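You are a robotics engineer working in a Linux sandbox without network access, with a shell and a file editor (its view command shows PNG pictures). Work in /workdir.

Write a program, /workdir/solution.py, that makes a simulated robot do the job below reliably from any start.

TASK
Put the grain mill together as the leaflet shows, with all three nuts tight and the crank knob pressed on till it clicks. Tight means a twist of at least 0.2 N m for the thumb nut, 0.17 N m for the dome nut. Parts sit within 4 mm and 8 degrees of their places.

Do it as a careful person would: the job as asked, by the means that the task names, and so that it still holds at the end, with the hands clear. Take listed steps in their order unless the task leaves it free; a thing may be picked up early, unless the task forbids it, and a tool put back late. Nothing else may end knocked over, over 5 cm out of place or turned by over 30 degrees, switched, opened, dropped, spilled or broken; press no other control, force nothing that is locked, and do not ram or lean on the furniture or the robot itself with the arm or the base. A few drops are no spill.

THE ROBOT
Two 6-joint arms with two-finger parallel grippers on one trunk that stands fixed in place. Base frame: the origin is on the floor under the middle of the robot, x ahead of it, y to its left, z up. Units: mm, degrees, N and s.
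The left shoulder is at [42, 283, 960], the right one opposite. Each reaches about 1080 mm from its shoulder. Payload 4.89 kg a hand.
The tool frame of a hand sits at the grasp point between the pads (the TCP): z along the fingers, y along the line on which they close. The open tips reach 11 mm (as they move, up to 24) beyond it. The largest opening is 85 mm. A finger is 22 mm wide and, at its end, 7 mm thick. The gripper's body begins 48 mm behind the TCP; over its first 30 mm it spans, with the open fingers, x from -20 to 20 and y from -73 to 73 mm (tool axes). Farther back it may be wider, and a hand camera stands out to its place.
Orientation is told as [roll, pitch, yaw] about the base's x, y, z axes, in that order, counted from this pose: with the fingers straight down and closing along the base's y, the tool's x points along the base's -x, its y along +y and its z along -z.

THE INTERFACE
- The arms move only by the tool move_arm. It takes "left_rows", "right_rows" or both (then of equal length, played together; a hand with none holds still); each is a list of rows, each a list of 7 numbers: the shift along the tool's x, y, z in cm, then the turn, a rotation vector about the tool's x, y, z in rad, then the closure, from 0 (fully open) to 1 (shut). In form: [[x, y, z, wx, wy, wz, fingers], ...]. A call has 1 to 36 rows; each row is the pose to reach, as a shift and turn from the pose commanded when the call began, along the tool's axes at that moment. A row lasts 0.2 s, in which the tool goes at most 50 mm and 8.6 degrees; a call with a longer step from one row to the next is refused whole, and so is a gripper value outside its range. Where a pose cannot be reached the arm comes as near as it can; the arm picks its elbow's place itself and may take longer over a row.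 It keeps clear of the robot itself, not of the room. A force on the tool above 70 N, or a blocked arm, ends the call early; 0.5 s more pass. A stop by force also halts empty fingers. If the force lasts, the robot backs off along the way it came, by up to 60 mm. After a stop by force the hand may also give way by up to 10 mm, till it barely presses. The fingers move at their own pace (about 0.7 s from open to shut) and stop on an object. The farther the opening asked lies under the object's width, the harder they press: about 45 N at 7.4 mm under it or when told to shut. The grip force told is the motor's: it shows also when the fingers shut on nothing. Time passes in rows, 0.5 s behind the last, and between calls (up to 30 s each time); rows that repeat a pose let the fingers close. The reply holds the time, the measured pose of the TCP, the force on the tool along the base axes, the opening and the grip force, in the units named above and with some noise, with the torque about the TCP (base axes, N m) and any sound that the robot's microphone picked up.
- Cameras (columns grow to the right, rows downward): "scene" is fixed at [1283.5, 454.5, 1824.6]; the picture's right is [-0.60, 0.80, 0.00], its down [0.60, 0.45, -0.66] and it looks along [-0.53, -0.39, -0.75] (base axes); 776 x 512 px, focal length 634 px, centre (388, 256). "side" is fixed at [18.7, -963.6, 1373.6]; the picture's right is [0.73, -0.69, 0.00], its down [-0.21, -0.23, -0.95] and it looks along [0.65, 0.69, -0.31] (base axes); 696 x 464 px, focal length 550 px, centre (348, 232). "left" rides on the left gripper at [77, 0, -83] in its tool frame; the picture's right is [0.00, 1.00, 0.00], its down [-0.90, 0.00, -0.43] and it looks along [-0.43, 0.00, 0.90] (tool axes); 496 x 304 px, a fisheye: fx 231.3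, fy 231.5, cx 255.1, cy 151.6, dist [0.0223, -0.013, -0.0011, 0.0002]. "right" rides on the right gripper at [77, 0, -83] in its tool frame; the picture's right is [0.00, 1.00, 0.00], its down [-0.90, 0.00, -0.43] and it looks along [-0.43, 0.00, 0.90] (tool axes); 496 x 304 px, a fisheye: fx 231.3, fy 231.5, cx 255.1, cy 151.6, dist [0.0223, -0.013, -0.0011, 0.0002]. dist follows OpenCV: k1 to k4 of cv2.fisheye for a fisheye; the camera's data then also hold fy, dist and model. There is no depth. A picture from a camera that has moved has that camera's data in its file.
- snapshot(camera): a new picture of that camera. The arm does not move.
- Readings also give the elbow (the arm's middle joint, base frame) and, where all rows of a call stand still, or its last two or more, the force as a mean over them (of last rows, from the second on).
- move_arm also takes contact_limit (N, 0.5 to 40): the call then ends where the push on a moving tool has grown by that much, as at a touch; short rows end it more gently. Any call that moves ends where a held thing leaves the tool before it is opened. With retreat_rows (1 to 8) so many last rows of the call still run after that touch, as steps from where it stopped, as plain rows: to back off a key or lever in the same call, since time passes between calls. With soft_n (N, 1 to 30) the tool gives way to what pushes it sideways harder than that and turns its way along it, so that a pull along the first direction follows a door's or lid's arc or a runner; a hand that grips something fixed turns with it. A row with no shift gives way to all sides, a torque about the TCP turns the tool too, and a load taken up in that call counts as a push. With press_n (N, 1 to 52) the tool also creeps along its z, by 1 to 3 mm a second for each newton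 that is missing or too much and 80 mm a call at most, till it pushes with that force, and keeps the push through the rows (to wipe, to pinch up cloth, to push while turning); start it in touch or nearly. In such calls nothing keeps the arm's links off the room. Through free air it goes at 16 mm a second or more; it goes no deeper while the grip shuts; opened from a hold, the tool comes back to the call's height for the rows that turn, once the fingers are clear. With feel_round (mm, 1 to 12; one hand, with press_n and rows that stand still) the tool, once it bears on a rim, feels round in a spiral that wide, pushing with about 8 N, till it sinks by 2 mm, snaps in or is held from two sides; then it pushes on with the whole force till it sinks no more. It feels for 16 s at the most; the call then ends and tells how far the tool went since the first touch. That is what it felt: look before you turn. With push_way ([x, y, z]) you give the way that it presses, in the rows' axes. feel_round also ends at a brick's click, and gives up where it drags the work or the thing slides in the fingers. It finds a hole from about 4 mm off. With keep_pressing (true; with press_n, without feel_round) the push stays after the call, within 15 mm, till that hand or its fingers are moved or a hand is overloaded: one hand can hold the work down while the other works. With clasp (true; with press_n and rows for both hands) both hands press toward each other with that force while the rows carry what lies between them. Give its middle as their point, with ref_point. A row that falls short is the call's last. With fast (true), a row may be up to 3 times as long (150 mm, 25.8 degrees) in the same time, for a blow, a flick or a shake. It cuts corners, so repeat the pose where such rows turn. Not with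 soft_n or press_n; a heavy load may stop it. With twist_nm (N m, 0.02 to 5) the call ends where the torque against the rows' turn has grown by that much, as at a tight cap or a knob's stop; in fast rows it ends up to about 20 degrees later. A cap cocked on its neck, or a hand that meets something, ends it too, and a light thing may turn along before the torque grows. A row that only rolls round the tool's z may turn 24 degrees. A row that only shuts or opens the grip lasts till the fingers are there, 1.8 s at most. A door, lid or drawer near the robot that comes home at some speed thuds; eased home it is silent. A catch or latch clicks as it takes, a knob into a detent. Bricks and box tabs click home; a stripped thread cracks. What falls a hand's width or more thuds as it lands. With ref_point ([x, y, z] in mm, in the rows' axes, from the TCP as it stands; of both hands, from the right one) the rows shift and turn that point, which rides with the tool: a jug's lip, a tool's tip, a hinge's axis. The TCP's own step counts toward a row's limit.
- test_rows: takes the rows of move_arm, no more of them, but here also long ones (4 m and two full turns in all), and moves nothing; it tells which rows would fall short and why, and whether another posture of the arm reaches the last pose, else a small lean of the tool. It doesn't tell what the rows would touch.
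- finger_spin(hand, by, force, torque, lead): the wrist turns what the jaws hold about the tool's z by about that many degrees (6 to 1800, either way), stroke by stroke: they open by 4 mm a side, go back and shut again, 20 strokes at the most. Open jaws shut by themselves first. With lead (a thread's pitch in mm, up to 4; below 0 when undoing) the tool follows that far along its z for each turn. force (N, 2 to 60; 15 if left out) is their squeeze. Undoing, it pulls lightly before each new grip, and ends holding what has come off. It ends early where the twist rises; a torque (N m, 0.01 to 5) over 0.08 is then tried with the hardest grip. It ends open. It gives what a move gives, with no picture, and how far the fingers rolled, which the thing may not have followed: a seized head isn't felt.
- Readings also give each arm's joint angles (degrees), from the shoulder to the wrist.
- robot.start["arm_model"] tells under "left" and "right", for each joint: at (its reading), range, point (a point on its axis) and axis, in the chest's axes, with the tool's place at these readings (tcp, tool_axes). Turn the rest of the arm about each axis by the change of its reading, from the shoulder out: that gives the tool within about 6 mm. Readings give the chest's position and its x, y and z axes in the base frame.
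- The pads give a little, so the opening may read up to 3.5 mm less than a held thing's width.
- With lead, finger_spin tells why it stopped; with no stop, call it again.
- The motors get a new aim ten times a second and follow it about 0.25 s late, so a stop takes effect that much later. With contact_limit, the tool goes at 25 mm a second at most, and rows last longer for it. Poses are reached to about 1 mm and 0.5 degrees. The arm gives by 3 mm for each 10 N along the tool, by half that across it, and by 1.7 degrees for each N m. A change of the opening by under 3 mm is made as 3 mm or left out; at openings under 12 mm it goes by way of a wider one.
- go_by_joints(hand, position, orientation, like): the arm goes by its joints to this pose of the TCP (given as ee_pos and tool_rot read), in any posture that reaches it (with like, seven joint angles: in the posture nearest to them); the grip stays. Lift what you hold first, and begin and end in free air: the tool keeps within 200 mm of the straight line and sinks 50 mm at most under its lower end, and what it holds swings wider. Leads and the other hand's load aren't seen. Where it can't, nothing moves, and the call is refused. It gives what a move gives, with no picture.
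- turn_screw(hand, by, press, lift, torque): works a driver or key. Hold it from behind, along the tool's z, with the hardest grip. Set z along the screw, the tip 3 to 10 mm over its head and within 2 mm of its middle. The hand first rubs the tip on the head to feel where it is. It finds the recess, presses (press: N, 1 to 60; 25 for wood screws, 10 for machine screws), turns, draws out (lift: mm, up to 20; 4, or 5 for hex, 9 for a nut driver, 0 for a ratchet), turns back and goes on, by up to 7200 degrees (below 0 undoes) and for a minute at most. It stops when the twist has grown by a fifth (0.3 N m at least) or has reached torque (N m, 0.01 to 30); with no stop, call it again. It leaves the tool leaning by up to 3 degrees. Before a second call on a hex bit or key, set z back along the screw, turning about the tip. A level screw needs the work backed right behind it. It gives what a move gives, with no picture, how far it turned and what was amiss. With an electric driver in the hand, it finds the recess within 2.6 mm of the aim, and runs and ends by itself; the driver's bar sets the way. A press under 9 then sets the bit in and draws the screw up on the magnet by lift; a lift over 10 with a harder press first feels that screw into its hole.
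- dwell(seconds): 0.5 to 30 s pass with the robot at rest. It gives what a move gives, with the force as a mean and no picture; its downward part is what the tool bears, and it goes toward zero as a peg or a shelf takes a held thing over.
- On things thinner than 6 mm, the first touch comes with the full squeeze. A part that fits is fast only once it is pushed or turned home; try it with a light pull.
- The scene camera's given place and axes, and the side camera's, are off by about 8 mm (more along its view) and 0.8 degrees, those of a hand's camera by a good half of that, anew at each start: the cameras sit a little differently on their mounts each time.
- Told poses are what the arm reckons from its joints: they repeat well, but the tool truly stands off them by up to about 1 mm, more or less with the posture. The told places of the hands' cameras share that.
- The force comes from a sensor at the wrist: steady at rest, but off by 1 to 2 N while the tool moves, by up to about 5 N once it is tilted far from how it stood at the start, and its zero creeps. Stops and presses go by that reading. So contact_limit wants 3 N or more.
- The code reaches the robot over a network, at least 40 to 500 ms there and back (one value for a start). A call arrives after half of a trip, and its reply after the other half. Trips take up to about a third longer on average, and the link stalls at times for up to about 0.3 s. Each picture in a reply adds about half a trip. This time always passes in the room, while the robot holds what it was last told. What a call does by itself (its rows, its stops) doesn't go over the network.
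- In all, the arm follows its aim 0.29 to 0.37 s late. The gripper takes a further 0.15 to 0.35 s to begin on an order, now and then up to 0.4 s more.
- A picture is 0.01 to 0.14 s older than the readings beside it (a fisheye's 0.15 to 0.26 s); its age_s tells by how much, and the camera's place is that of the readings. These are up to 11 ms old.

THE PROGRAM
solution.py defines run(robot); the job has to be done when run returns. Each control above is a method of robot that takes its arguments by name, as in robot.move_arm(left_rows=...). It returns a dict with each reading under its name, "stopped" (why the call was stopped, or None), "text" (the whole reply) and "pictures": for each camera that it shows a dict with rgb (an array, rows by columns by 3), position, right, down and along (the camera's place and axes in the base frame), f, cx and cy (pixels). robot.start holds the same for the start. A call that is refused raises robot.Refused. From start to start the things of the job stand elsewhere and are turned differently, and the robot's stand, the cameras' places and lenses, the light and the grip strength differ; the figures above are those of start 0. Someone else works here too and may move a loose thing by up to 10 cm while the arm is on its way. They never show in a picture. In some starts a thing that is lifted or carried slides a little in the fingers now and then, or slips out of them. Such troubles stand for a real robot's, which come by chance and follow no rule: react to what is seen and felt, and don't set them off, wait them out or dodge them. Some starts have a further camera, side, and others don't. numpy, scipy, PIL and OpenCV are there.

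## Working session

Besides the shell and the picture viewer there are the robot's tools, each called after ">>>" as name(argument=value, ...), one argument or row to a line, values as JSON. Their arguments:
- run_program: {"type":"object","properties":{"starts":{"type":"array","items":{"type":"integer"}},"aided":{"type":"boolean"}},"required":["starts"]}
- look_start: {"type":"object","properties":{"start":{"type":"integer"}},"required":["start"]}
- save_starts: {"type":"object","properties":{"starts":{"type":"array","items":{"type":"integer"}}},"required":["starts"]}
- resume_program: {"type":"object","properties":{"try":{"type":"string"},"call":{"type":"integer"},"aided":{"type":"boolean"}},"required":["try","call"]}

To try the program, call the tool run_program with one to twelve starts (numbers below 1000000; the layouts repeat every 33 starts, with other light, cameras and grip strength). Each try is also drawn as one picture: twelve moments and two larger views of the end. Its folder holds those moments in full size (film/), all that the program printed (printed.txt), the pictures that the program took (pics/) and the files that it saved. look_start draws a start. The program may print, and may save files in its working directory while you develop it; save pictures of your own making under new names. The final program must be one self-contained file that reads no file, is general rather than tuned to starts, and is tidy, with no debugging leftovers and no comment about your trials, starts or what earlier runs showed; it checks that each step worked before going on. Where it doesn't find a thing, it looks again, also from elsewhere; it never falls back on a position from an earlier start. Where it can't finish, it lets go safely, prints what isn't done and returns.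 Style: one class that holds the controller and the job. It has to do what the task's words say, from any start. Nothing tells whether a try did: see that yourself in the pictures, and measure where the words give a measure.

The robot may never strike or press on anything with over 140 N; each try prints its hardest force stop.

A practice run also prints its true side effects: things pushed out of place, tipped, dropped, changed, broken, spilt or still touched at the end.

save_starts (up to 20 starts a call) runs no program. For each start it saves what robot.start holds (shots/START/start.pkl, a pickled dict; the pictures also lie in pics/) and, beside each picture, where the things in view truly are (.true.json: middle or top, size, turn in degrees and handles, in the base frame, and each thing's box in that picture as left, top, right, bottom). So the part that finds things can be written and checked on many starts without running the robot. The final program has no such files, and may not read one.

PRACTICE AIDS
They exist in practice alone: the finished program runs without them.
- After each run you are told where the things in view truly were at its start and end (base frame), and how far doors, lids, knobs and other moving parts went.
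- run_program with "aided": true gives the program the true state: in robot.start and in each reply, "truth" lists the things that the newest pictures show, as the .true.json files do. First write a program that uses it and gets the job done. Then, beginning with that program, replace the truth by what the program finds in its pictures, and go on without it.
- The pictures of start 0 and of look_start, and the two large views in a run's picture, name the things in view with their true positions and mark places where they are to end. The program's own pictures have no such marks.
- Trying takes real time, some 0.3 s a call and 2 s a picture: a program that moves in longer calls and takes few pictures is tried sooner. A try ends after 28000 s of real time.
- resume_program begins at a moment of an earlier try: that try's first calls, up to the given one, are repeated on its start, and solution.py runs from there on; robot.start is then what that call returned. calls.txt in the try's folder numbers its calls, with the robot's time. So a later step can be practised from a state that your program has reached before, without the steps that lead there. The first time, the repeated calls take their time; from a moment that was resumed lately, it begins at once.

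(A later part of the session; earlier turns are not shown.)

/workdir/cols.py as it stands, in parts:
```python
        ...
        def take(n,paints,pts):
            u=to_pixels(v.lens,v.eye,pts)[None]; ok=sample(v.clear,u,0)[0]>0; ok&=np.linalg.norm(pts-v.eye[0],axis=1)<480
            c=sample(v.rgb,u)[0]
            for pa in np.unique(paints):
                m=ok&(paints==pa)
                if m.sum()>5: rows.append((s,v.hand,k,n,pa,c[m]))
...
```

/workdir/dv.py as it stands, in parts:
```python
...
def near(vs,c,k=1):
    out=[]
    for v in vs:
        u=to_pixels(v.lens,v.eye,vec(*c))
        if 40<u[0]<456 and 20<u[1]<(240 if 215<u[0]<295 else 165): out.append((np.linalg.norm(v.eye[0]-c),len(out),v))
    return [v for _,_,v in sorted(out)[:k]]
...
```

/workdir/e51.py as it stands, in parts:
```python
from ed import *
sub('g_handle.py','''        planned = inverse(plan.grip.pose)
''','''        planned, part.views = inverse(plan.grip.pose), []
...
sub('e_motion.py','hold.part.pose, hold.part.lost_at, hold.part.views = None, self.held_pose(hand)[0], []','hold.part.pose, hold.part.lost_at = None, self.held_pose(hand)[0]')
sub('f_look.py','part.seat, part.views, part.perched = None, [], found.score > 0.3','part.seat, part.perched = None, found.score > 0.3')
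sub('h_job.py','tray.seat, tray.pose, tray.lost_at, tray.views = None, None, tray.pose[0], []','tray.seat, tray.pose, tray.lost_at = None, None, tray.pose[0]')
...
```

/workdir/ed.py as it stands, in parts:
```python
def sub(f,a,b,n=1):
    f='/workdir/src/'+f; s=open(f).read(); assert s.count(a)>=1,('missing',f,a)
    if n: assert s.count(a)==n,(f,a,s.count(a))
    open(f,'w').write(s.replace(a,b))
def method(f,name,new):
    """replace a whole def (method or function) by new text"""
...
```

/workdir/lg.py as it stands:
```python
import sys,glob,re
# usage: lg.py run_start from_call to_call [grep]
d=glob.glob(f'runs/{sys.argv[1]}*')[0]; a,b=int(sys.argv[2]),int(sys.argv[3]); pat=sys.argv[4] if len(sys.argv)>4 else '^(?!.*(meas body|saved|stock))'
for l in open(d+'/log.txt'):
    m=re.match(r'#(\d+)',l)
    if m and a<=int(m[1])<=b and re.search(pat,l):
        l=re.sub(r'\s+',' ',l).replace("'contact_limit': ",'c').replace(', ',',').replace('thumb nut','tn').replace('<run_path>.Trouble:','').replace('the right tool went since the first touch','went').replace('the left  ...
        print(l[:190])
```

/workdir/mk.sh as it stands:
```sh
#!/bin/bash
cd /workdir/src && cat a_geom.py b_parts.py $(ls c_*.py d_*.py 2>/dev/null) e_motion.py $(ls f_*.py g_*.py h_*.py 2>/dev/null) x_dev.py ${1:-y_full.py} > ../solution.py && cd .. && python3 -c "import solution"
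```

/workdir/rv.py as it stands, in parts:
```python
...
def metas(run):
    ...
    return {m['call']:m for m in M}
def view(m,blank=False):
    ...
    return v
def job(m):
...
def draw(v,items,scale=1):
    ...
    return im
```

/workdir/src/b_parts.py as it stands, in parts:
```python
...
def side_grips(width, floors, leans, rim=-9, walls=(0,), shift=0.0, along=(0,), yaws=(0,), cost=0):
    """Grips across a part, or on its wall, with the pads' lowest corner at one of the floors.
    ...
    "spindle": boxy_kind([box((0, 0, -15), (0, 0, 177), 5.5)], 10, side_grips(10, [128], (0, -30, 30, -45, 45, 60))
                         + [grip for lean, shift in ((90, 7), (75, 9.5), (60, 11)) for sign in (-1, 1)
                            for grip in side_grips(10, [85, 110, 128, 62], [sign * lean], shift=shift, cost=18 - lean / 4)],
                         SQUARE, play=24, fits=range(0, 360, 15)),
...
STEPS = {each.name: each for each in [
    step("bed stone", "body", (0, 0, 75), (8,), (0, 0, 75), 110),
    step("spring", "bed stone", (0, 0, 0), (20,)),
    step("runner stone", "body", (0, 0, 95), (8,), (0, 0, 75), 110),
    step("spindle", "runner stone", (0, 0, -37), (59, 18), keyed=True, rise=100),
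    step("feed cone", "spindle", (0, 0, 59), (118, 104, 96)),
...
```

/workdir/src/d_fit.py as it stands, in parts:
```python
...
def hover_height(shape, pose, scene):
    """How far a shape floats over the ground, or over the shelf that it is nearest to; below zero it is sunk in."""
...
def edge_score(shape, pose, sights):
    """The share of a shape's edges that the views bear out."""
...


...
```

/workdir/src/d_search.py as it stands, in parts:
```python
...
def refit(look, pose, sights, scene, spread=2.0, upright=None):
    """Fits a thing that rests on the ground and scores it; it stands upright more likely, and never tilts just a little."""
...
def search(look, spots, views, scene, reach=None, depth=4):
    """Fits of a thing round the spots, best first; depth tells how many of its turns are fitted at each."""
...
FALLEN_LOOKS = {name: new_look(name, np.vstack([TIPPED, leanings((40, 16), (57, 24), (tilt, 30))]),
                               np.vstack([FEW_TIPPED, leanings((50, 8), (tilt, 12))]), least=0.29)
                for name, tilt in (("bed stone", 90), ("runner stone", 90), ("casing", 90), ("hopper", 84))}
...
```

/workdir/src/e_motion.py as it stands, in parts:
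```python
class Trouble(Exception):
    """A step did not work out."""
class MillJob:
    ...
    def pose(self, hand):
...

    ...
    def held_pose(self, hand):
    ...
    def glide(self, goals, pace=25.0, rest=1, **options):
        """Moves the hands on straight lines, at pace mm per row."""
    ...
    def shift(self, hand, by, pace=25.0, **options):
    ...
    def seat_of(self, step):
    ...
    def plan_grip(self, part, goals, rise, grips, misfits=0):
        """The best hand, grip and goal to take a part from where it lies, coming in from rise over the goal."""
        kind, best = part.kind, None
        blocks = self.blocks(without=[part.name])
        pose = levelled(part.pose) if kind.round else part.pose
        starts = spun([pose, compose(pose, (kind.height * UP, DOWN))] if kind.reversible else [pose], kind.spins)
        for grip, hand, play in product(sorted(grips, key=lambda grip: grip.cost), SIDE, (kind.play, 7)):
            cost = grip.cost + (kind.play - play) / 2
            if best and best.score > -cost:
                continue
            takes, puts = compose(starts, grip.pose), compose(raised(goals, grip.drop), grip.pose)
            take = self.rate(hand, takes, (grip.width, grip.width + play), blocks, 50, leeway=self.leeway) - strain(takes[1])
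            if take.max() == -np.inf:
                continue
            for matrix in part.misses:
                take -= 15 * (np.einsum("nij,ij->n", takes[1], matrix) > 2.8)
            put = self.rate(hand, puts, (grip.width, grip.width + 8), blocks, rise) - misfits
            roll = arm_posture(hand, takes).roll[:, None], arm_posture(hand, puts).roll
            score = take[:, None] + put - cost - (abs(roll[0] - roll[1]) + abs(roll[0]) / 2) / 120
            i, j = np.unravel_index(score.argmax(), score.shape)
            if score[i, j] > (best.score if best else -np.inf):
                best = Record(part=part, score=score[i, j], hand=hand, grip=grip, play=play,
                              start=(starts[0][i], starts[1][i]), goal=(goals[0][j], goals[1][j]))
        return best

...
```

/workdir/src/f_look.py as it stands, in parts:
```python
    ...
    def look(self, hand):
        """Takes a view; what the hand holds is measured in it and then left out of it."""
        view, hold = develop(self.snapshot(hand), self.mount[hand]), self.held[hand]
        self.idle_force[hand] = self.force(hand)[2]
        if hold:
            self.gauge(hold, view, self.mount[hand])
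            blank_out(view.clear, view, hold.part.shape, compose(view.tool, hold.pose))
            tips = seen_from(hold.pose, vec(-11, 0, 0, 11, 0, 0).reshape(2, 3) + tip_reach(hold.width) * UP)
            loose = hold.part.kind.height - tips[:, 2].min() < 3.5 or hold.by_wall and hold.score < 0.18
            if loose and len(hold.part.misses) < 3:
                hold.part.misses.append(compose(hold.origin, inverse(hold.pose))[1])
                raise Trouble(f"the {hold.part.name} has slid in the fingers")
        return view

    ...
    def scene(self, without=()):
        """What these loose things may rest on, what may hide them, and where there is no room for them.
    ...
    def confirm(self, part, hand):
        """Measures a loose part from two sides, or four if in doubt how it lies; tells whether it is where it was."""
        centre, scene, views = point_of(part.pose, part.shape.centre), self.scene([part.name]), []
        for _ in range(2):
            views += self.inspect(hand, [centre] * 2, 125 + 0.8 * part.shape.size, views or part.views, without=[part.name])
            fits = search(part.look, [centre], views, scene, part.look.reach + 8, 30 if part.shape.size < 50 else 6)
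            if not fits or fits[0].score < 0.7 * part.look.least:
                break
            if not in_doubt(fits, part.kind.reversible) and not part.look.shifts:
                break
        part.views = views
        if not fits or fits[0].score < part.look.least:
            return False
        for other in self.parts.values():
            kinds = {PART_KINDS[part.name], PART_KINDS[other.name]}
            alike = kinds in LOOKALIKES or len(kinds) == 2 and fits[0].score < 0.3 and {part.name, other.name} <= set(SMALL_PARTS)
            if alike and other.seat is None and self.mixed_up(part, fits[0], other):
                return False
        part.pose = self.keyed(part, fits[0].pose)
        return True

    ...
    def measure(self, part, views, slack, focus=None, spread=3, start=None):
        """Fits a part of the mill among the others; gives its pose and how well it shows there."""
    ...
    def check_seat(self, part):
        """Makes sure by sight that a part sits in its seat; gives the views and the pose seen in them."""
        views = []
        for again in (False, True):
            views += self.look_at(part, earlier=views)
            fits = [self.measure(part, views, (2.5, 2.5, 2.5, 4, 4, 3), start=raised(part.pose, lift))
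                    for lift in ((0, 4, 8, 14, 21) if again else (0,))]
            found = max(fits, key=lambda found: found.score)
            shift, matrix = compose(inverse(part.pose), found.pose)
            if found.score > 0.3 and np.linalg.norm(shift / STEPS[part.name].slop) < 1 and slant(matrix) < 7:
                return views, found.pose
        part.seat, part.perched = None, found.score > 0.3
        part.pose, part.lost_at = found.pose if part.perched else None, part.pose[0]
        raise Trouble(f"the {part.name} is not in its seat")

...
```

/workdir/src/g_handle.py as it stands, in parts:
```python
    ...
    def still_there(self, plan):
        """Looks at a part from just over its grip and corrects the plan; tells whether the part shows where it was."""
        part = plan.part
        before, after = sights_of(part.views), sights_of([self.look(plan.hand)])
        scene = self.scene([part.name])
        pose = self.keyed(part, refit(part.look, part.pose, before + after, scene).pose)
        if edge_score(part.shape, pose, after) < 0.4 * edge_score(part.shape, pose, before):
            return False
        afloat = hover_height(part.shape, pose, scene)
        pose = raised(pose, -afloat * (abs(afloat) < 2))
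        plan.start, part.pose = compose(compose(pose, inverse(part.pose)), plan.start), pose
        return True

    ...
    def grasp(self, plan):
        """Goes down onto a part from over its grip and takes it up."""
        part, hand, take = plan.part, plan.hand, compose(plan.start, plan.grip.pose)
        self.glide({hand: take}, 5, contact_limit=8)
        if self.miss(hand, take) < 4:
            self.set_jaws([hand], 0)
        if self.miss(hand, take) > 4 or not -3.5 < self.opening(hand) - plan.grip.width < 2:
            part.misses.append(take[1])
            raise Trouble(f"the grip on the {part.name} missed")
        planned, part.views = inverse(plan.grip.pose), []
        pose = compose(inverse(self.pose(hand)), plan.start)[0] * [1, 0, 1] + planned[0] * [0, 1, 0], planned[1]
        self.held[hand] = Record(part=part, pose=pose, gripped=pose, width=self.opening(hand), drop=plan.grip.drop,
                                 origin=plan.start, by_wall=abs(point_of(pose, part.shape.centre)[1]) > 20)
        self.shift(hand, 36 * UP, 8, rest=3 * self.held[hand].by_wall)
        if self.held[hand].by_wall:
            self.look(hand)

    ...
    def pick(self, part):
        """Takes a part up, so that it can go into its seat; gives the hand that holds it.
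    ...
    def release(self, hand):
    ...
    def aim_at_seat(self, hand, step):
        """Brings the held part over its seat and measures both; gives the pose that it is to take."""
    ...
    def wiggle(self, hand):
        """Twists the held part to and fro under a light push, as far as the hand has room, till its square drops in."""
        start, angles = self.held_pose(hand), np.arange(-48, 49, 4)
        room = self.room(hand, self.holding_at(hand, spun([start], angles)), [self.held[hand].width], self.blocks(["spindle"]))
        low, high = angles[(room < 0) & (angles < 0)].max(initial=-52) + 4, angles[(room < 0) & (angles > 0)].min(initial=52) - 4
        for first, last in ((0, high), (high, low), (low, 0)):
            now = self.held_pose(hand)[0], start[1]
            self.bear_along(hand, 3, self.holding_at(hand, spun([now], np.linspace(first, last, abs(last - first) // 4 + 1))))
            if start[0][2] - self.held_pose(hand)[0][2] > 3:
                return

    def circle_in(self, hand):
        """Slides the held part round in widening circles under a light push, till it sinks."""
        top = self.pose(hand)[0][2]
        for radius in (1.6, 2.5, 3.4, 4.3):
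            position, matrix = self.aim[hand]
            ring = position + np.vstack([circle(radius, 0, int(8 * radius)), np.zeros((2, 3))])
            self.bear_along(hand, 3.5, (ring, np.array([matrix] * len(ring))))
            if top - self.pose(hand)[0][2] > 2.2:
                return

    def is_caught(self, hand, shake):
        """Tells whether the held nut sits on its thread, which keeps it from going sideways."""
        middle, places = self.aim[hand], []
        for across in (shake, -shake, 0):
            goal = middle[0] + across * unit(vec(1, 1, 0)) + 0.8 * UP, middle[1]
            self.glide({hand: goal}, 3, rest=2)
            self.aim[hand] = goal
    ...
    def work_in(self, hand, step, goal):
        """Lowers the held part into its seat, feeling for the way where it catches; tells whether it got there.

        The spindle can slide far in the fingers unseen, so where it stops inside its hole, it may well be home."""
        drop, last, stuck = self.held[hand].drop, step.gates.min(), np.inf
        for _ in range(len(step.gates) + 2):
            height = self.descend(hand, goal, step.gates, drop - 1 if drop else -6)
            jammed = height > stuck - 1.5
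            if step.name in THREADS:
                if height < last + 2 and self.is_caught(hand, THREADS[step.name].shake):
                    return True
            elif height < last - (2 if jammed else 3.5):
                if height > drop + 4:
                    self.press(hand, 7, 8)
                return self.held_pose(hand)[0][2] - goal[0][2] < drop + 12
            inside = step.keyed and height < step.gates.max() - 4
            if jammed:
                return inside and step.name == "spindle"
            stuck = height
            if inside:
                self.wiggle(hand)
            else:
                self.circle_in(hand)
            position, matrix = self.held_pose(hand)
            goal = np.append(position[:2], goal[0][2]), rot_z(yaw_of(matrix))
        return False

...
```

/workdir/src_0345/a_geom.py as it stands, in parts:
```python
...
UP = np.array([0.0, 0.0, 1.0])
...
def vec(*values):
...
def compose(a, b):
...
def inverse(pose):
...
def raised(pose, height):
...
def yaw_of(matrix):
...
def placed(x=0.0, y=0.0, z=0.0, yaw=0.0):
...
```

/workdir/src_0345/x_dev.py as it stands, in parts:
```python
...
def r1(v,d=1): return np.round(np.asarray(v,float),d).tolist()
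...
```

```bash
cd /workdir && cat rv.py fl.py && python fl.py 130 spindle:039_start249:122:130 
```

```text
"""views of a run, with the job's state as it was"""
import pickle,glob,sys,os
from dv import *
import solution
sys.modules['<run_path>']=solution
def metas(run):
    d=glob.glob(f'/workdir/runs/{run}*')[0]; M=pickle.load(open(d+'/metas.pkl','rb'))
    files=sorted(glob.glob(d+'/pics/*.png'),key=lambda f:int(os.path.basename(f).split('_')[0]))
    files=[f for f in files if 'left' in f or 'right' in f][-len(M):]
    for m,f in zip(M,files): m['file']=f; m['dir']=d; assert m['hand'] in f,(f,m['hand'])
    return {m['call']:m for m in M}
def view(m,blank=False):
    mount=m['mount'] or pickle.load(open(sorted(glob.glob(m['dir']+'/state_*.pkl'))[0],'rb'))['mount'][m['hand']]
    v=develop(Record(rgb=np.ascontiguousarray(cv2.imread(m["file"])[...,::-1]),lens=m['lens'],tool=m['tool'],opening=m['opening']),mount); v.mount=mount; v.truth=m['truth']; v.hand=m['hand']
    if blank and m['held']: blank_out(v.clear,v,shp(m['held'][0]),compose(v.tool,m['held'][1]))
    return v
def job(m):
    j=MillJob.__new__(MillJob); d=pickle.load(open(sorted(glob.glob(m['dir']+'/state_*.pkl'))[0],'rb')); d.pop('poses'); j.__dict__.update(d)
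    j.parts={name: Record(name=name, kind=KINDS[kind], look=LOOKS[kind], shape=SHAPES[kind], pose=m['poses'][name][0], seat=m['poses'][name][1], lost_at=None, was_at=[], perched=False, views=[], misses=[]) for name, kind in PART_KINDS.items()}
    j.body=j.parts['body']; j.held={h:None for h in SIDE}; return j
def draw(v,items,scale=1):
    im=cv2.resize(np.ascontiguousarray(v.rgb[...,::-1].astype(np.uint8)),None,fx=scale,fy=scale,interpolation=cv2.INTER_CUBIC)
    for (shape,pose),col in zip(items,[(0,255,0),(255,0,255),(0,255,255)]*9):
        p,d,s=outline(shape,seen_from(pose,v.eye[0])[None])
        for x,y in (to_pixels(v.lens,v.eye,carried(pose,p[s]))+.5)*scale: cv2.circle(im,(int(x),int(y)),1,col,-1)
    return im
"""close views of fallen parts: fl.py half name:run:from:to ..."""
from rv import *
def true_of(m,name): return [t for n,t in m['truth'].items() if PART_KINDS.get(n)==PART_KINDS[name]]
def cases(spec,batch='038'):
    for s in spec:
        name,run,a,b=s.split(':'); M=metas(run if '_' in run else batch+'_start'+run); yield name.replace('_',' '),run,[m for c,m in M.items() if int(a)<c<=int(b)]
if __name__=='__main__':
    rows=[]
    for name,run,ms in cases(sys.argv[2:]):
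        ts=[t for m in ms for t in true_of(m,name)]
        if not ts: print('no truth',name); continue
        t=max(ts[::-1],key=lambda t:t['tilt']); c=vec(*t['centre']); print(name,run,t)
        vs=near([view(m) for m in ms],c,4); ims=[crop(v,c,float(sys.argv[1]),260) for v in vs]; ims+= [np.zeros((260,260,3),np.uint8)]*(4-len(ims))
        rows.append(np.hstack(ims[:3]))
    if len(rows)%2: rows.append(rows[0]*0)
    cv2.imwrite('v_f.png',np.vstack([np.hstack(rows[k:k+2]) for k in range(0,len(rows),2)]))
spindle 039_start249 {'name': 'mill spindle', 'centre': [715.0, 336.0, 978.0], 'size': [11.0, 11.0, 177.0], 'yaw': 2.0, 'tilt': 90, 'foot_top_z': [970.0, 986.0]}
```

```bash
cd /workdir && cat > t1.py <<'E'
from rv import *
M=metas('039_start249'); ms=[m for c,m in M.items() if 122<c<=130]; print([m['call'] for m in ms])
j=job(ms[-1]); part=j.parts['spindle']; part.look=FALLEN_LOOKS['spindle']; part.lost_at=vec(0,0,0); scene=j.scene(['spindle'])
vs=[view(m) for m in ms]; centre=vec(715,336,978)
fits=search(part.look,[centre],vs,scene,part.look.reach+8,6)
for f in fits[:12]: print(round(f.score,3),r1(f.centre),r1(f.pose[1][:,2],2),round(edge_score(part.shape,f.pose,f.sights),3),round(hover_height(part.shape,f.pose,scene),1),len(f.sights))
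good=[f for f in fits if np.linalg.norm(f.centre-centre)<6]
ims=[draw(v,[(part.shape,fits[0].pose)]+[(part.shape,g.pose) for g in good[:1]],1.6) for v in vs]
cv2.imwrite('v_f.png',np.vstack([np.hstack(ims[:2]),np.hstack(ims[2:4])]))
E
OMP_NUM_THREADS=1 python t1.py
```

```text
[124, 126, 128, 130]
0.364 [713.7, 335.8, 978.9] [-0.03, 1.0, -0.03] 0.511 0.1 4
0.363 [713.8, 335.9, 979.0] [-0.03, 1.0, -0.03] 0.511 0.2 4
0.363 [713.7, 335.8, 978.9] [-0.03, 1.0, -0.03] 0.51 0.1 4
0.358 [713.8, 335.5, 978.8] [-0.03, 1.0, -0.02] 0.503 0.3 4
0.354 [713.8, 335.5, 978.8] [-0.03, 1.0, -0.02] 0.499 0.4 4
0.293 [713.6, 337.9, 979.4] [-0.04, 1.0, -0.01] 0.459 1.8 4
0.269 [714.0, 326.3, 979.6] [-0.03, 1.0, -0.02] 0.406 1.2 4
0.248 [712.9, 391.6, 976.7] [0.0, -1.0, 0.09] 0.377 -0.5 4
0.248 [714.6, 321.1, 979.1] [-0.05, 1.0, 0.0] 0.399 2.0 4
0.243 [713.1, 378.9, 978.0] [-0.0, -1.0, 0.08] 0.371 -0.3 4
0.223 [713.3, 379.8, 977.7] [-0.02, -0.99, 0.11] 0.356 -1.0 4
0.221 [713.1, 374.0, 978.4] [-0.01, -0.99, 0.1] 0.351 -0.9 4
```

View /workdir/v_f.png

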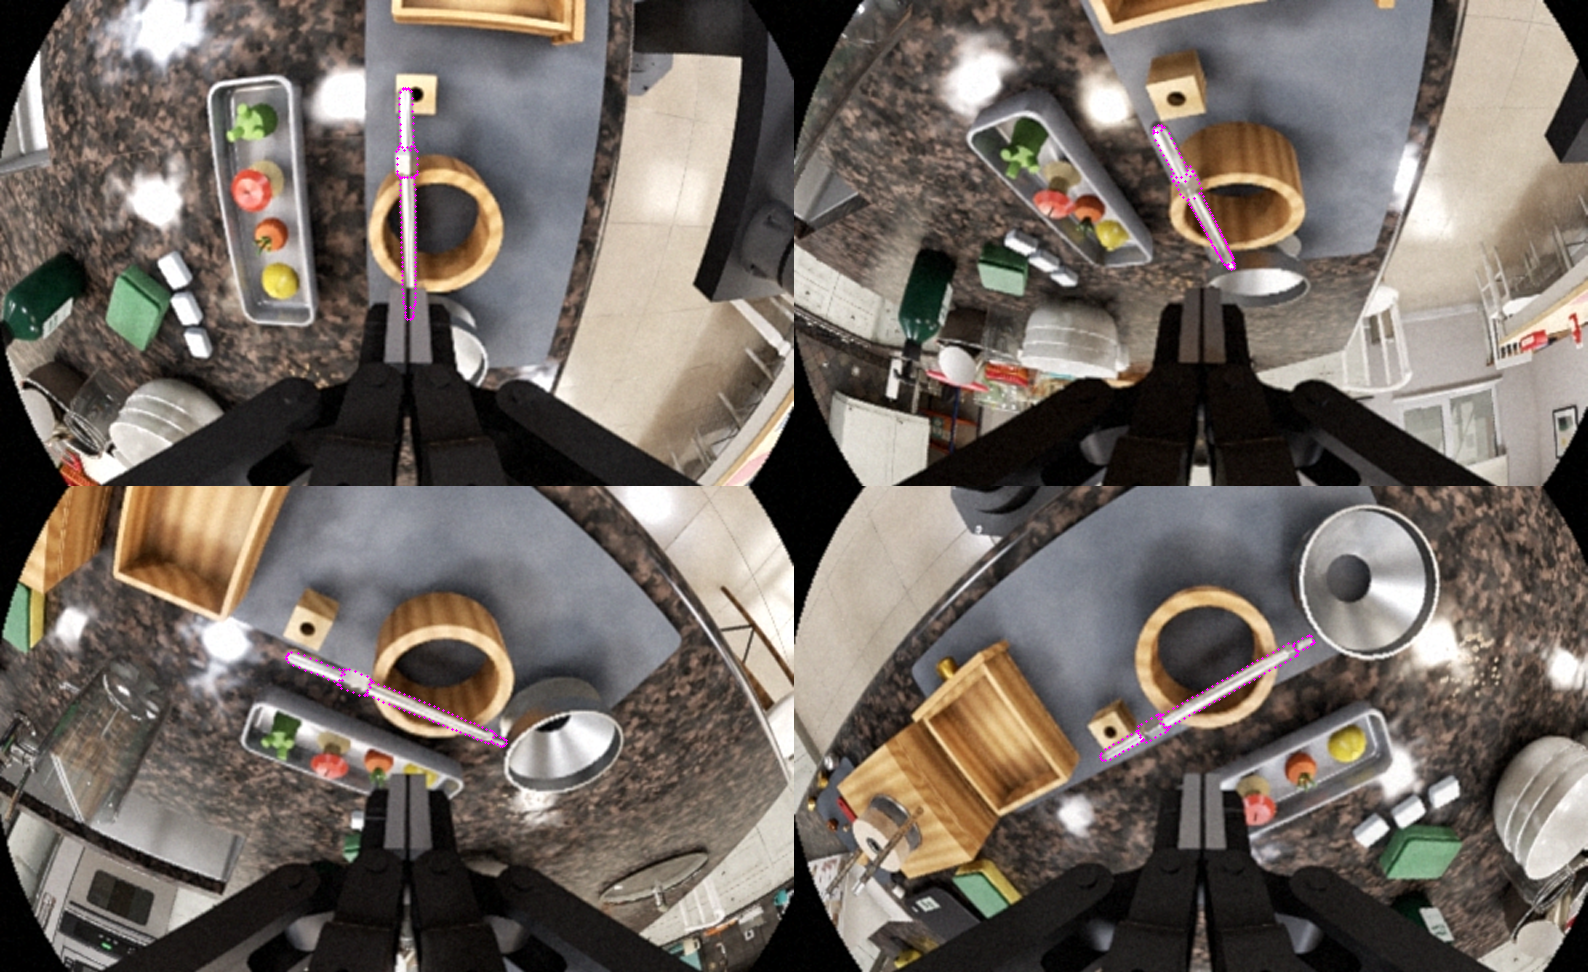

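```bash
cd /workdir && cat > t2.py <<'E'
from rv import *
import re
for r in sorted(os.path.basename(d) for d in glob.glob('runs/03[679]_*')):
    if not os.path.exists(f'runs/{r}/metas.pkl'): continue
    calls=[int(m[1]) for l in open(f'runs/{r}/log.txt') if (m:=re.match(r'#(\d+) t\d+ +meas spindle +2 ',l))]
    if not calls: continue
    try: M=metas(r)
    except Exception as e: print(r,'?'); continue
    for c in calls[:3]:
        ms=[m for k,m in M.items() if c-4<k<=c][-2:]
        if len(ms)<2 or ms[-1]['poses']['spindle'][1] is None: continue
        j=job(ms[-1]); j.mill_lost=False; part=j.parts['spindle']; vs=[view(m) for m in ms]; t=ms[-1]['truth'].get('spindle') or ms[0]['truth'].get('spindle')
        f0=j.measure(part,vs,(2.5,2.5,2.5,4,4,3))
        out=[]
        for lift in (0,8,17,22):
            p=raised(f0.pose,part.pose[0][2]+lift-f0.pose[0][2])
            a=j.measure(part,vs,(1,1,1.5,.3,.3,.3),(vec(0,0,177),22),start=p); b=j.measure(part,vs,(2.5,2.5,2.5,4,4,3),start=raised(part.pose,lift))
            out.append(f'{a.score:.2f}/{b.score:.2f}')
        print(r,c,t and t['centre'][2]-1061.5,t and t['tilt'],*out,r1(compose(inverse(part.pose),f0.pose)[0]),flush=True)
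E
OMP_NUM_THREADS=1 python t2.py
```

```text
036_start110 130 -0.5 0 0.49/0.49 0.48/0.46 0.17/0.36 0.17/0.35 [1.2, -0.0, 0.1]
036_start121 143 -0.5 0 0.40/0.58 0.23/0.53 0.23/0.45 0.27/0.43 [2.2, -0.0, -2.5]
036_start133 133 -0.5 0 0.46/0.54 0.29/0.47 0.24/0.39 0.31/0.38 [1.0, 0.4, 0.2]
036_start138 113 0.5 1 0.50/0.60 0.39/0.54 0.25/0.46 0.20/0.42 [-0.5, -1.3, 0.5]
036_start149 146 -0.5 0 0.44/0.55 0.41/0.53 0.20/0.39 0.21/0.39 [0.3, -1.5, -0.3]
036_start151 142 -0.5 0 0.50/0.61 0.32/0.56 0.30/0.47 0.28/0.46 [-0.7, 0.2, -1.9]
036_start158 127 -0.5 0 0.53/0.59 0.35/0.51 0.29/0.43 0.26/0.45 [-0.5, -0.9, 0.2]
036_start160 127 -0.5 0 0.41/0.51 0.31/0.48 0.23/0.41 0.20/0.34 [2.3, -0.4, 1.7]
036_start163 109 -0.5 0 0.46/0.53 0.33/0.46 0.25/0.38 0.23/0.38 [-1.0, -0.3, -0.3]
036_start164 129 0.5 0 0.46/0.56 0.37/0.48 0.27/0.43 0.29/0.43 [1.6, 0.4, 1.2]
037_start145 125 -0.5 0 0.47/0.61 0.36/0.56 0.28/0.46 0.32/0.45 [-0.3, -0.4, -1.1]
037_start160 129 -0.5 0 0.48/0.50 0.42/0.49 0.26/0.34 0.19/0.31 [0.9, -1.3, 1.7]
037_start162 263 -0.5 0 0.49/0.55 0.29/0.42 0.14/0.35 0.18/0.33 [0.3, -1.7, 0.6]
037_start169 125 -0.5 0 0.51/0.63 0.31/0.52 0.24/0.43 0.23/0.41 [-0.3, 0.2, 0.5]
037_start172 126 -0.5 0 0.48/0.60 0.43/0.56 0.26/0.45 0.26/0.42 [-0.7, -1.0, 0.9]
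037_start174 126 -0.5 0 0.46/0.55 0.30/0.47 0.19/0.39 0.16/0.39 [-0.1, -1.0, -0.3]
037_start177 128 -0.5 0 0.49/0.62 0.31/0.54 0.22/0.43 0.20/0.42 [-0.9, -0.7, -0.8]
037_start185 114 0.5 0 0.45/0.61 0.32/0.58 0.25/0.43 0.31/0.43 [1.8, 0.3, 0.4]
037_start189 127 -0.5 0 0.50/0.57 0.34/0.49 0.30/0.45 0.26/0.43 [0.2, -0.8, 1.6]
039_start240 150 -0.5 0 0.50/0.61 0.27/0.53 0.21/0.46 0.18/0.44 [-0.6, 0.5, -1.4]
039_start249 147 -141.5 90 0.31/0.19 0.32/0.24 0.33/0.20 0.33/0.23 [9.9, -0.8, 4.0]
039_start253 207 0.5 1 0.44/0.59 0.39/0.51 0.26/0.43 0.29/0.38 [1.1, -2.4, -2.4]
039_start253 226 0.5 1 0.44/0.61 0.27/0.55 0.26/0.44 0.26/0.40 [-0.9, -1.5, -1.0]
039_start257 171 -126.5 80 0.26/0.14 0.21/0.15 0.18/0.14 0.21/0.14 [-4.2, -0.9, -2.3]
039_start257 261 -141.5 90 0.29/0.21 0.26/0.17 0.21/0.19 0.22/0.18 [-9.3, 1.1, -3.4]
039_start261 183 16.5 1 0.40/0.54 0.45/0.53 0.52/0.60 0.38/0.55 [4.7, -1.4, 0.1]
039_start261 207 16.5 0 0.37/0.50 0.41/0.49 0.49/0.57 0.34/0.56 [4.4, -5.6, -1.9]
039_start261 232 16.5 0 0.38/0.51 0.41/0.49 0.49/0.48 0.49/0.54 [6.0, -4.6, 0.7]
```

```bash
cd /workdir && for s in 244 231; do echo "---- $s"; python lg.py 039_start$s 0 2000 | awk '/== 6/{f=1} /== 7/{f=0} f' | cut -c1-170 | head -24; done; python - <<'E'
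from rv import *
ims=[]
for r,c in (('039_start244',(877,129,920)),('039_start231',(881,332,920))):
    M=metas(r); ms=[m for k,m in M.items() if m['piece']==6 and m['truth'].get('spindle',{}).get('tilt',0)>80]
    vs=near([view(m) for m in ms[:14]],vec(*c),2); ims.append(np.hstack([draw(v,[],1.5) for v in vs]))
cv2.imwrite('v_f.png',np.vstack(ims))
E
```

```text
---- 244
#125 t322 == 6 mount_part spindle cpu 56 rss 232 
#129 t330 confirm spindle True 2 0.32 err [0.0,-0.8,1.2] tilt 0/0 yaw 0/-90 
#131 t336 plan plan_step left -2.8 cost 2.0 play 24 tilt 30 drop 0 err [0.5,0.1,1.0] tilt 0/0 yaw 0/-90 
#132 t340 l {c8} [-273.5,113.8,163.5] F [-1.3,-1.1,2.4] Mz 0.08 op 34.0 0.0 q -2 
#135 t346 l {} [-153.9,61.4,264.8] F [-1.3,-0.9,2.3] Mz 0.1 op 0.0 25.1 q -13 heard: thud 
#135 t346 DROP spindle row 2 from [811.0,305.0,923.0] lost at [793.0,269.0,1025.0] 
#135 t346 !!!! CLEAR  forced drop 
#144 t364 HUNT spindle 0 err [0.4,0.4,1.6] tilt 91/90 yaw 1/-133 
#152 t387 confirm spindle True 4 0.40 err [1.0,0.4,1.0] tilt 91/90 yaw -133/-133 
#155 t398 plan plan_step left -54.0 cost 9.0 play 24 tilt 16 drop 0 err [0.9,0.5,1.5] tilt 91/90 yaw -133/-133 
#156 t402 l {c8} [-87.4,178.1,33.1] F [0.2,-0.3,6.5] Mz 0.0 op 34.0 0.8 q 62 
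#156 t402 !!!! CLEAR  the grip on the spindle missed 
#165 t426 confirm spindle True 4 0.40 err [1.0,0.4,0.8] tilt 91/90 yaw -133/-133 
#168 t437 plan plan_step left -70.9 cost 9.0 play 24 tilt 16 drop 0 err [1.0,0.7,1.3] tilt 91/90 yaw -133/-133 
#169 t440 l {c8} [-87.5,178.6,33.3] F [0.2,0.4,1.2] Mz -0.01 op 34.0 0.2 q 62 STOP 11 (left) 
#169 t440 !!!! CLEAR  the grip on the spindle missed 
#178 t464 confirm spindle True 4 0.40 err [1.2,0.4,0.9] tilt 91/90 yaw -133/-133 
#181 t476 plan plan_step left -80.8 cost 9.0 play 24 tilt 16 drop 0 err [1.0,0.7,1.3] tilt 91/90 yaw -133/-133 
#182 t479 l {c8} [-87.7,178.7,33.1] F [-0.4,0.0,1.0] Mz -0.03 op 34.0 0.6 q 62 STOP 11 (left) 
#182 t479 !!!! CLEAR  the grip on the spindle missed 
#191 t503 confirm spindle True 4 0.41 err [1.2,0.5,1.1] tilt 91/90 yaw -133/-133 
#194 t514 plan plan_step left -96.7 cost 9.0 play 24 tilt 16 drop 0 err [0.9,0.6,1.2] tilt 91/90 yaw -133/-133 
#195 t518 l {c8} [-87.6,178.9,33.2] F [0.1,0.1,1.2] Mz -0.02 op 34.0 0.0 q 62 STOP 11 (left) 
#195 t518 !!!! CLEAR  the grip on the spindle missed 
---- 231
#108 t270 == 6 mount_part spindle cpu 56 rss 213 
#112 t278 confirm spindle True 2 0.27 err [1.9,-0.0,0.4] tilt 0/0 yaw 0/-90 
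#114 t283 plan plan_step left -2.7 cost 2.0 play 24 tilt 30 drop 0 err [1.4,-0.5,1.0] tilt 0/0 yaw 0/-90 
#115 t286 l {c8} [-283.8,107.7,163.5] F [0.6,0.4,-0.2] Mz 0.0 op 33.7 0.2 q 3 
#118 t292 DROP spindle row 2 from [811.0,255.0,924.0] lost at [795.0,219.0,1022.0] 
#118 t292 !!!! CLEAR  forced drop 
#127 t313 HUNT spindle 0 err [0.4,0.5,0.6] tilt 91/90 yaw 0/168 
#135 t333 confirm spindle True 4 0.33 err [1.5,0.0,1.1] tilt 91/90 yaw 78/168 
#135 t333 plan plan_step NONE 
#143 t354 confirm spindle True 4 0.32 err [1.4,-0.3,0.7] tilt 91/90 yaw 78/168 
#143 t354 plan plan_step NONE 
#151 t375 confirm spindle True 4 0.32 err [1.3,-0.0,0.8] tilt 91/90 yaw 78/168 
#151 t375 plan plan_step NONE 
#159 t395 confirm spindle True 4 0.32 err [1.5,-0.4,0.7] tilt 91/90 yaw 78/168 
#159 t395 plan plan_step NONE 
#167 t416 confirm spindle True 4 0.31 err [1.5,-0.2,0.9] tilt 91/90 yaw 78/168 
#167 t416 plan plan_step NONE 
#175 t437 confirm spindle True 4 0.32 err [1.2,-0.3,1.1] tilt 92/90 yaw 78/168 
#175 t437 plan plan_step NONE 
#183 t458 confirm spindle True 4 0.32 err [1.5,0.1,1.0] tilt 91/90 yaw 78/168 
#183 t458 plan plan_step NONE 
#183 t458 !!!! CLEAR  there is no room to grip the spindle 
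#192 t481 confirm spindle True 4 0.34 err [1.5,-0.2,0.7] tilt 91/90 yaw 78/168 
#192 t481 plan plan_step NONE 
```

View /workdir/v_f.png

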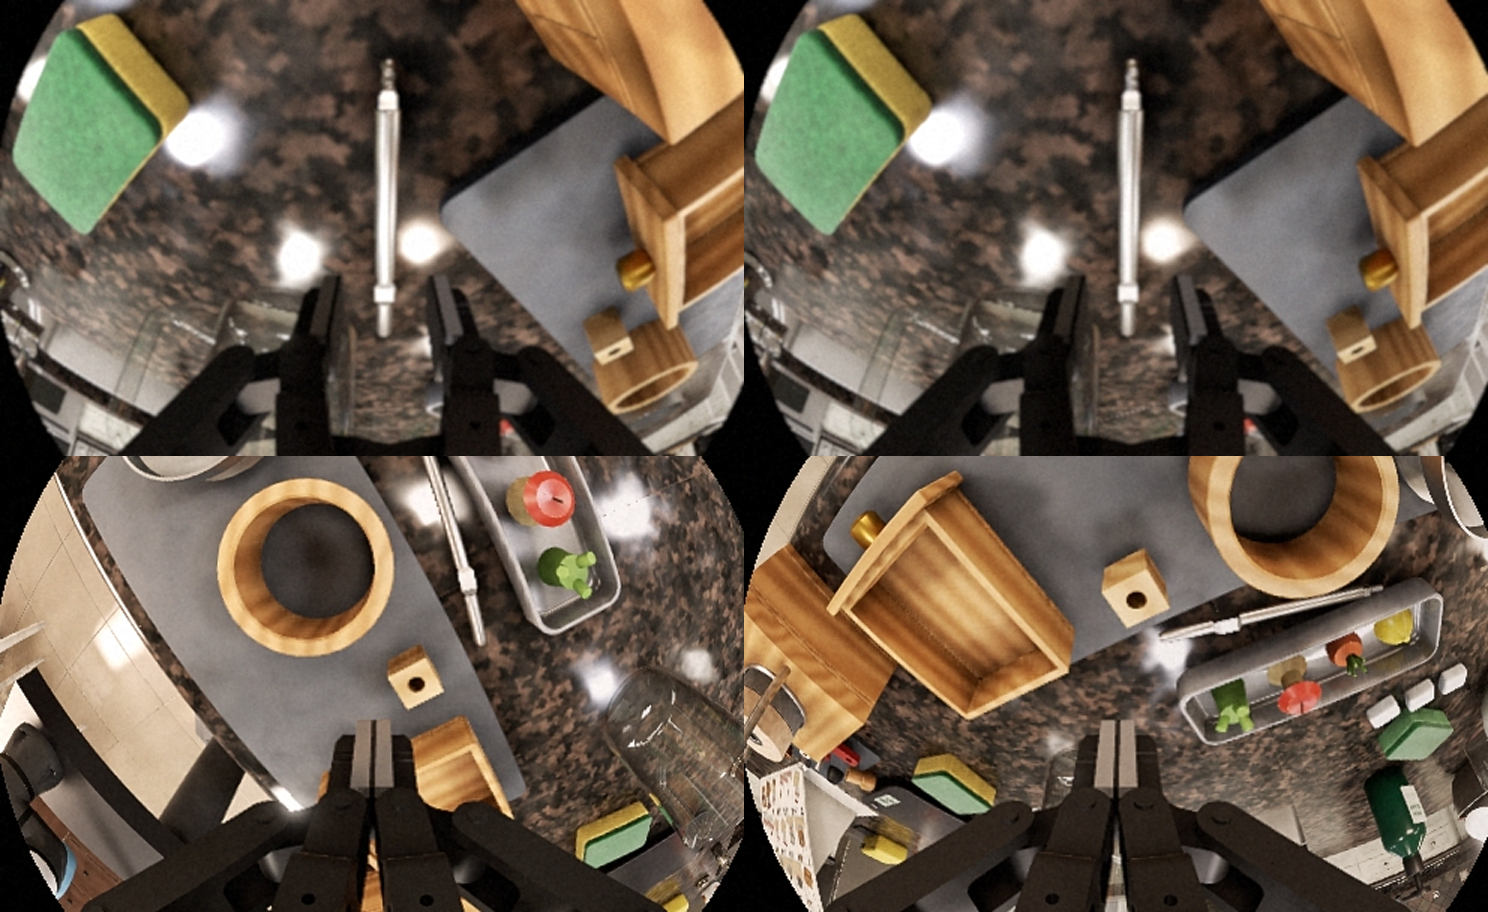

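```bash
cd /workdir && cat > e1.py <<'E'
from ed import *
sub('b_parts.py','''                         + [grip for lean, shift in ((90, 7), (75, 9.5), (60, 11)) for sign in (-1, 1)
                            for grip in side_grips(10, [85, 110, 128, 62], [sign * lean], shift=shift, cost=18 - lean / 4)],''',
'''                         + [grip for lean, shift in ((90, 5.5), (75, 8), (60, 9.5)) for sign in (-1, 1)
                            for grip in side_grips(10, [78, 96, 60, 112], [sign * lean], shift=shift, cost=32 - lean / 2.5)],''')
sub('b_parts.py','''(0, 0, -37), (59, 18), keyed=True, rise=100),''','''(0, 0, -37), (59, 22, 17), keyed=True, rise=100, slop=(6, 6, 5)),''')
sub('f_look.py','''            if not fits or fits[0].score < 0.7 * part.look.least:
                break''','''            fits += [refit(part.look, part.pose, found.sights, scene) for found in fits[:1]]
            fits.sort(key=lambda found: -found.score)
            if not fits or fits[0].score < 0.7 * part.look.least:
                break''')
sub('f_look.py','''            fits = [self.measure(part, views, (2.5, 2.5, 2.5, 4, 4, 3), start=raised(part.pose, lift))
                    for lift in ((0, 4, 8, 14, 21) if again else (0,))]''','''            lifts = (0, 17, 22) if part.name == "spindle" else (0, 4, 8, 14, 21) if again else (0,)
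            fits = [self.measure(part, views, (2.5, 2.5, 2.5, 4, 4, 3), start=raised(part.pose, lift)) for lift in lifts]''')
sub('g_handle.py','''            part.misses.append(take[1])''','''            part.misses.append(take)''')
sub('f_look.py','''compose(hold.origin, inverse(hold.pose))[1])''','''compose(hold.origin, inverse(hold.pose)))''')
sub('e_motion.py','''            for matrix in part.misses:
                take -= 15 * (np.einsum("nij,ij->n", takes[1], matrix) > 2.8)''','''            for position, matrix in part.misses:
                take -= 15 * (np.einsum("nij,ij->n", takes[1], matrix) > 2.8) * (np.linalg.norm(takes[0] - position, axis=1) < 16)''')
sub('g_handle.py','''            if start[0][2] - self.held_pose(hand)[0][2] > 3:
                return
''','''            if start[0][2] - self.held_pose(hand)[0][2] > 3:
                return True
        return False
''')
sub('g_handle.py','''            if top - self.pose(hand)[0][2] > 2.2:
                return
''','''            if top - self.pose(hand)[0][2] > 2.2:
                return True
        return False

    def centre_pin(self, hand):
        """Brings the spindle's pin, which takes the runner stone along, to the hole in the body."""
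        self.shift(hand, (self.body.pose[0] - self.held_pose(hand)[0]) * [1, 1, 0], 2)
        return self.circle_in(hand)
''')
sub('g_handle.py','''            stuck = height
            if inside:
                self.wiggle(hand)
            else:
                self.circle_in(hand)
''','''            stuck, remedies = height, [self.wiggle if inside else self.circle_in]
            if inside and step.name == "spindle":
                remedies.insert(int(height > 19.5), self.centre_pin)
            any(remedy(hand) for remedy in remedies)
''')
method('g_handle.py','put_in','''    def count_as_in(self, part, matrix):
        """Counts a part as sitting in its seat, turned so."""
        seat = compose(inverse(self.body.pose), self.seat_of(STEPS[part.name]))
        self.seat(part, placed(*seat[0], yaw_of(self.body.pose[1].T @ matrix)))

    def put_in(self, name):
        """Takes a part and sets it in its seat; one that slips out on the last stretch may well drop home."""
        step, part = STEPS[name], self.parts[name]
        hand = self.pick(part)
        for _ in range(3):
            goal = self.aim_at_seat(hand, step)
            try:
                seated = self.work_in(hand, step, goal)
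            except Trouble:
                if not self.held[hand]:
                    self.count_as_in(part, goal[1])
                raise
            if seated:
                if self.held[hand].drop:
                    self.shift(hand, 1.2 * UP)
                self.release(hand)
                self.count_as_in(part, part.pose[1])
                return
            self.glide({hand: raised(self.aim[hand], goal[0][2] + step.rise - self.held_pose(hand)[0][2])}, 8)
        raise Trouble(f"the {name} does not go into its seat")
''')
sub('g_handle.py','''afloat * (abs(afloat) < 2))''','''afloat * (abs(afloat) < (4 if part.look.shifts else 2)))''')
E
python e1.py && ./mk.sh && grep -n "misses" src/*.py && grep -n "def hover_height" -A14 src/*.py && OMP_NUM_THREADS=1 python pt.py spindle 90 16
```

```text
src/e_motion.py:22:                                   lost_at=None, was_at=[], perched=False, views=[], misses=[]) for name, kind in PART_KINDS.items()}
src/e_motion.py:283:            for position, matrix in part.misses:
src/f_look.py:17:            if loose and len(hold.part.misses) < 3:
src/f_look.py:18:                hold.part.misses.append(compose(hold.origin, inverse(hold.pose)))
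src/g_handle.py:42:            part.misses.append(take)
src/g_handle.py:62:                other.misses = []
src/d_fit.py:38:def hover_height(shape, pose, scene):
src/d_fit.py-39-    """How far a shape floats over the ground, or over the shelf that it is nearest to; below zero it is sunk in."""
src/d_fit.py-40-    cloud = carried(pose, shape.cloud)
src/d_fit.py-41-    aside, above = block_offsets(scene.ground, cloud)
src/d_fit.py-42-    height = np.clip(0, above[aside < 1.5].min(), above[aside < -1.5].min())
src/d_fit.py-43-    aside, above = block_offsets(scene.shelves, cloud)
src/d_fit.py-44-    return min([height, *np.where(aside < 0, above, height).min(0, initial=height)], key=abs)
src/d_fit.py-45-
src/d_fit.py-46-
src/d_fit.py-47-def resting_offset(shape, matrix):
src/d_fit.py-48-    """Where a shape's origin is, from a spot on the ground, when it rests on that spot turned so."""
src/d_fit.py-49-    return np.append(-(matrix @ shape.centre)[:2], -(shape.cloud @ matrix[2]).min())
src/d_fit.py-50-
src/d_fit.py-51-
src/d_fit.py-52-def fit(shape, pose, sights, slack, anchor=None, scene=None, spreads=(2.5, 2, 1.5, 1, 1)):
037_start172 [795.0, 229.0, 930.0] [1.0, -0.3, 0.0] NONE 0s
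037_start172 [646.0, 293.0, 930.0] [-0.9, 0.5, 0.0] step left -24.1 play 24 take 15 put 75 at [-21.0, 0.0, 113.0] goal tilt 0 0s
037_start145 [813.0, 206.0, 929.0] [0.0, -1.0, 0.0] step left -35.2 play 24 take 30 put 60 at [-21.0, 0.0, 134.0] goal tilt 0 0s
037_start145 [785.0, 381.0, 978.0] [-0.3, 0.9, 0.0] step left -30.1 play 24 take 30 put 60 at [21.0, 0.0, 100.0] goal tilt 0 0s
037_start189 [706.0, 307.0, 980.0] [-0.1, 1.0, 0.0] step left -13.2 play 24 take 15 put 75 at [-21.0, 0.0, 95.0] goal tilt 0 0s
037_start160 [905.0, 298.0, 931.0] [1.0, -0.1, 0.0] NONE 0s
037_start189 [761.0, 300.0, 930.0] [0.5, 0.8, 0.0] NONE 0s
037_start162 [824.0, 198.0, 930.0] [0.2, -1.0, 0.0] step left -18.1 play 24 take 15 put 75 at [-21.0, 0.0, 95.0] goal tilt 0 0s
037_start177 [610.0, 230.0, 929.0] [-1.0, 0.3, 0.0] step right -23.0 play 24 take 0 put 90 at [-19.0, 0.0, 123.0] goal tilt 0 0s
037_start172 [652.0, 205.0, 970.0] [-0.8, -0.6, 0.0] step left -21.6 play 24 take 15 put 75 at [-21.0, 0.0, 95.0] goal tilt 0 0s
037_start177 [711.0, 110.0, 929.0] [0.0, -1.0, 0.0] step left -17.8 play 24 take 15 put 75 at [-21.0, 0.0, 95.0] goal tilt 0 0s
037_start172 [739.0, 185.0, 930.0] [0.2, -1.0, 0.0] NONE 0s
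037_start172 [775.0, 186.0, 930.0] [0.6, -0.8, 0.0] NONE 0s
037_start145 [797.0, 400.0, 983.0] [-0.2, 1.0, 0.0] step left -25.3 play 24 take 30 put 60 at [-21.0, 0.0, 100.0] goal tilt 0 0s
037_start169 [737.0, 308.0, 980.0] [-0.2, 1.0, 0.0] step left -13.6 play 24 take 15 put 75 at [-21.0, 0.0, 95.0] goal tilt 0 0s
037_start185 [808.0, 307.0, 926.0] [1.0, -0.2, 0.0] NONE 0s
spindle 90.0 {'none': 6, 'step': 10}
```

```bash
cd /workdir && cat mall.sh && export OMP_NUM_THREADS=1 && time bash mall.sh 2>&1 | tail -45
```

```text
export OMP_NUM_THREADS=1; rm -f /tmp/fail_*; (python3 mock.py 'range(33,66,2)' > o0.txt 2>&1 &  python3 mock.py 'range(34,66,2)' > o1.txt 2>&1; wait); cat o0.txt o1.txt | sort -n
0 cpu14 t1433 n395 p154 MOVE[-52.0, -2.0]-91 SHIFT[-60.0, -167.0, 15.0]w30t90 knob:r-8/t8 {}
1 cpu11 t1384 n386 p149 MOVE[-2.0, 4.0]-93 collar:r-21/t14 knob:r-18/t22 {}
2 cpu16 t1459 n400 p160 missing spring MOVE[-13.0, 19.0]-90 MOVE[0.0, 0.0]-86 SHIFT[-20.0, 580.0, 8.0]w5t0 tray:l-0/t0 {}
3 cpu13 t1383 n381 p147 SHIFT[-60.0, -180.0, 0.0]w30t0 feed co:r-10/t6 spring:r-20/t15 {}
4 cpu11 t1383 n384 p149 MOVE[2.0, 4.0]-12 collar:r-16/t15 {}
5 cpu11 t1405 n386 p149 MOVE[1.0, 3.0]-91 {}
6 cpu11 t1328 n368 p141 spring:r-16/t28 feed co:r-16/t45 {}
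7 cpu46 t562 n147 p79 MOVE[-5.0, -13.0]2 SHIFT[-52.0, 629.0, 9.0]w8t0 crank:r-3/t25 SHIFT[-70.0, -180.0, 2.0]w25.5t0 first t:r-8/t15 !!mount_bridge: there is no room to grip the bridge @mount_part>put_in {}
8 cpu16 t1414 n390 p154 MOVE[-35.0, 8.0]-5 SHIFT[-20.0, 570.0, 10.0]w5t0 tray:l-0/t1 {}
9 cpu12 t1379 n383 p149 MOVE[2.0, 12.0]3 {}
10 cpu58 t1501 n412 p164 MOVE[-37.0, -6.0]0 SHIFT[-62.0, 629.0, 9.0]w8t0 crank:r-4/t25 SHIFT[40.0, -10.0, 9.0]w19.5t0 collar:r-3/t0 bridge:r-27/t15 {}
11 cpu36 t1438 n394 p154 MOVE[6.0, -0.0]5 bridge:r-19/t15 SHIFT[-28.0, 551.0, 9.0]w8t0 crank:l-0/t0 knob:r-21/t18 {}
12 cpu12 t1386 n386 p150 MOVE[1.0, 10.0]80 {}
13 cpu12 t1358 n377 p148 MOVE[-28.0, 8.0]-13 knob:r-21/t25 {}
14 cpu36 t1403 n388 p151 SHIFT[79.0, 688.0, 8.0]w8t0 crank:l-1/t0 {}
15 cpu12 t1352 n381 p149 missing spring MOVE[1.0, 15.0]-12 {}
16 cpu15 t1394 n386 p147 SHIFT[-70.0, -204.0, 15.0]w47t90 knob:r-12/t9 {}
17 cpu12 t1430 n396 p155 MOVE[17.0, 11.0]-90 MOVE[0.0, 0.0]-85 {}
18 cpu12 t1381 n374 p145 collar:r-41/t36 knob:r-20/t16 {}
19 cpu12 t1423 n396 p156 MOVE[-56.0, 23.0]-90 MOVE[0.0, 0.0]-90 {}
20 cpu12 t1333 n372 p143 {}
21 cpu18 t1420 n396 p154 MOVE[37.0, 1.0]-1 SHIFT[-60.0, -100.0, 18.0]w20t90 collar:r-15/t15 collar:r-19/t30 {}
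22 cpu19 t1457 n401 p160 MOVE[-4.0, 25.0]2 SHIFT[-70.0, -180.0, 0.0]w23.5t0 dome nu:r-8/t15 SHIFT[40.0, -54.0, 23.0]w21t90 knob:r-27/t19 {}
24 cpu11 t1411 n389 p151 MOVE[-85.0, 9.0]-10 collar:r-15/t15 {}
25 cpu12 t1361 n375 p143 {}
27 cpu12 t1382 n385 p148 MOVE[3.0, 12.0]7 {}
28 cpu10 t1386 n376 p148 MOVE[-86.0, 23.0]100 knob:r-24/t25 {}
29 cpu11 t1370 n383 p149 MOVE[1.0, 13.0]-9 {}
real	4m21.125s
user	7m28.594s
sys	0m38.056s
```

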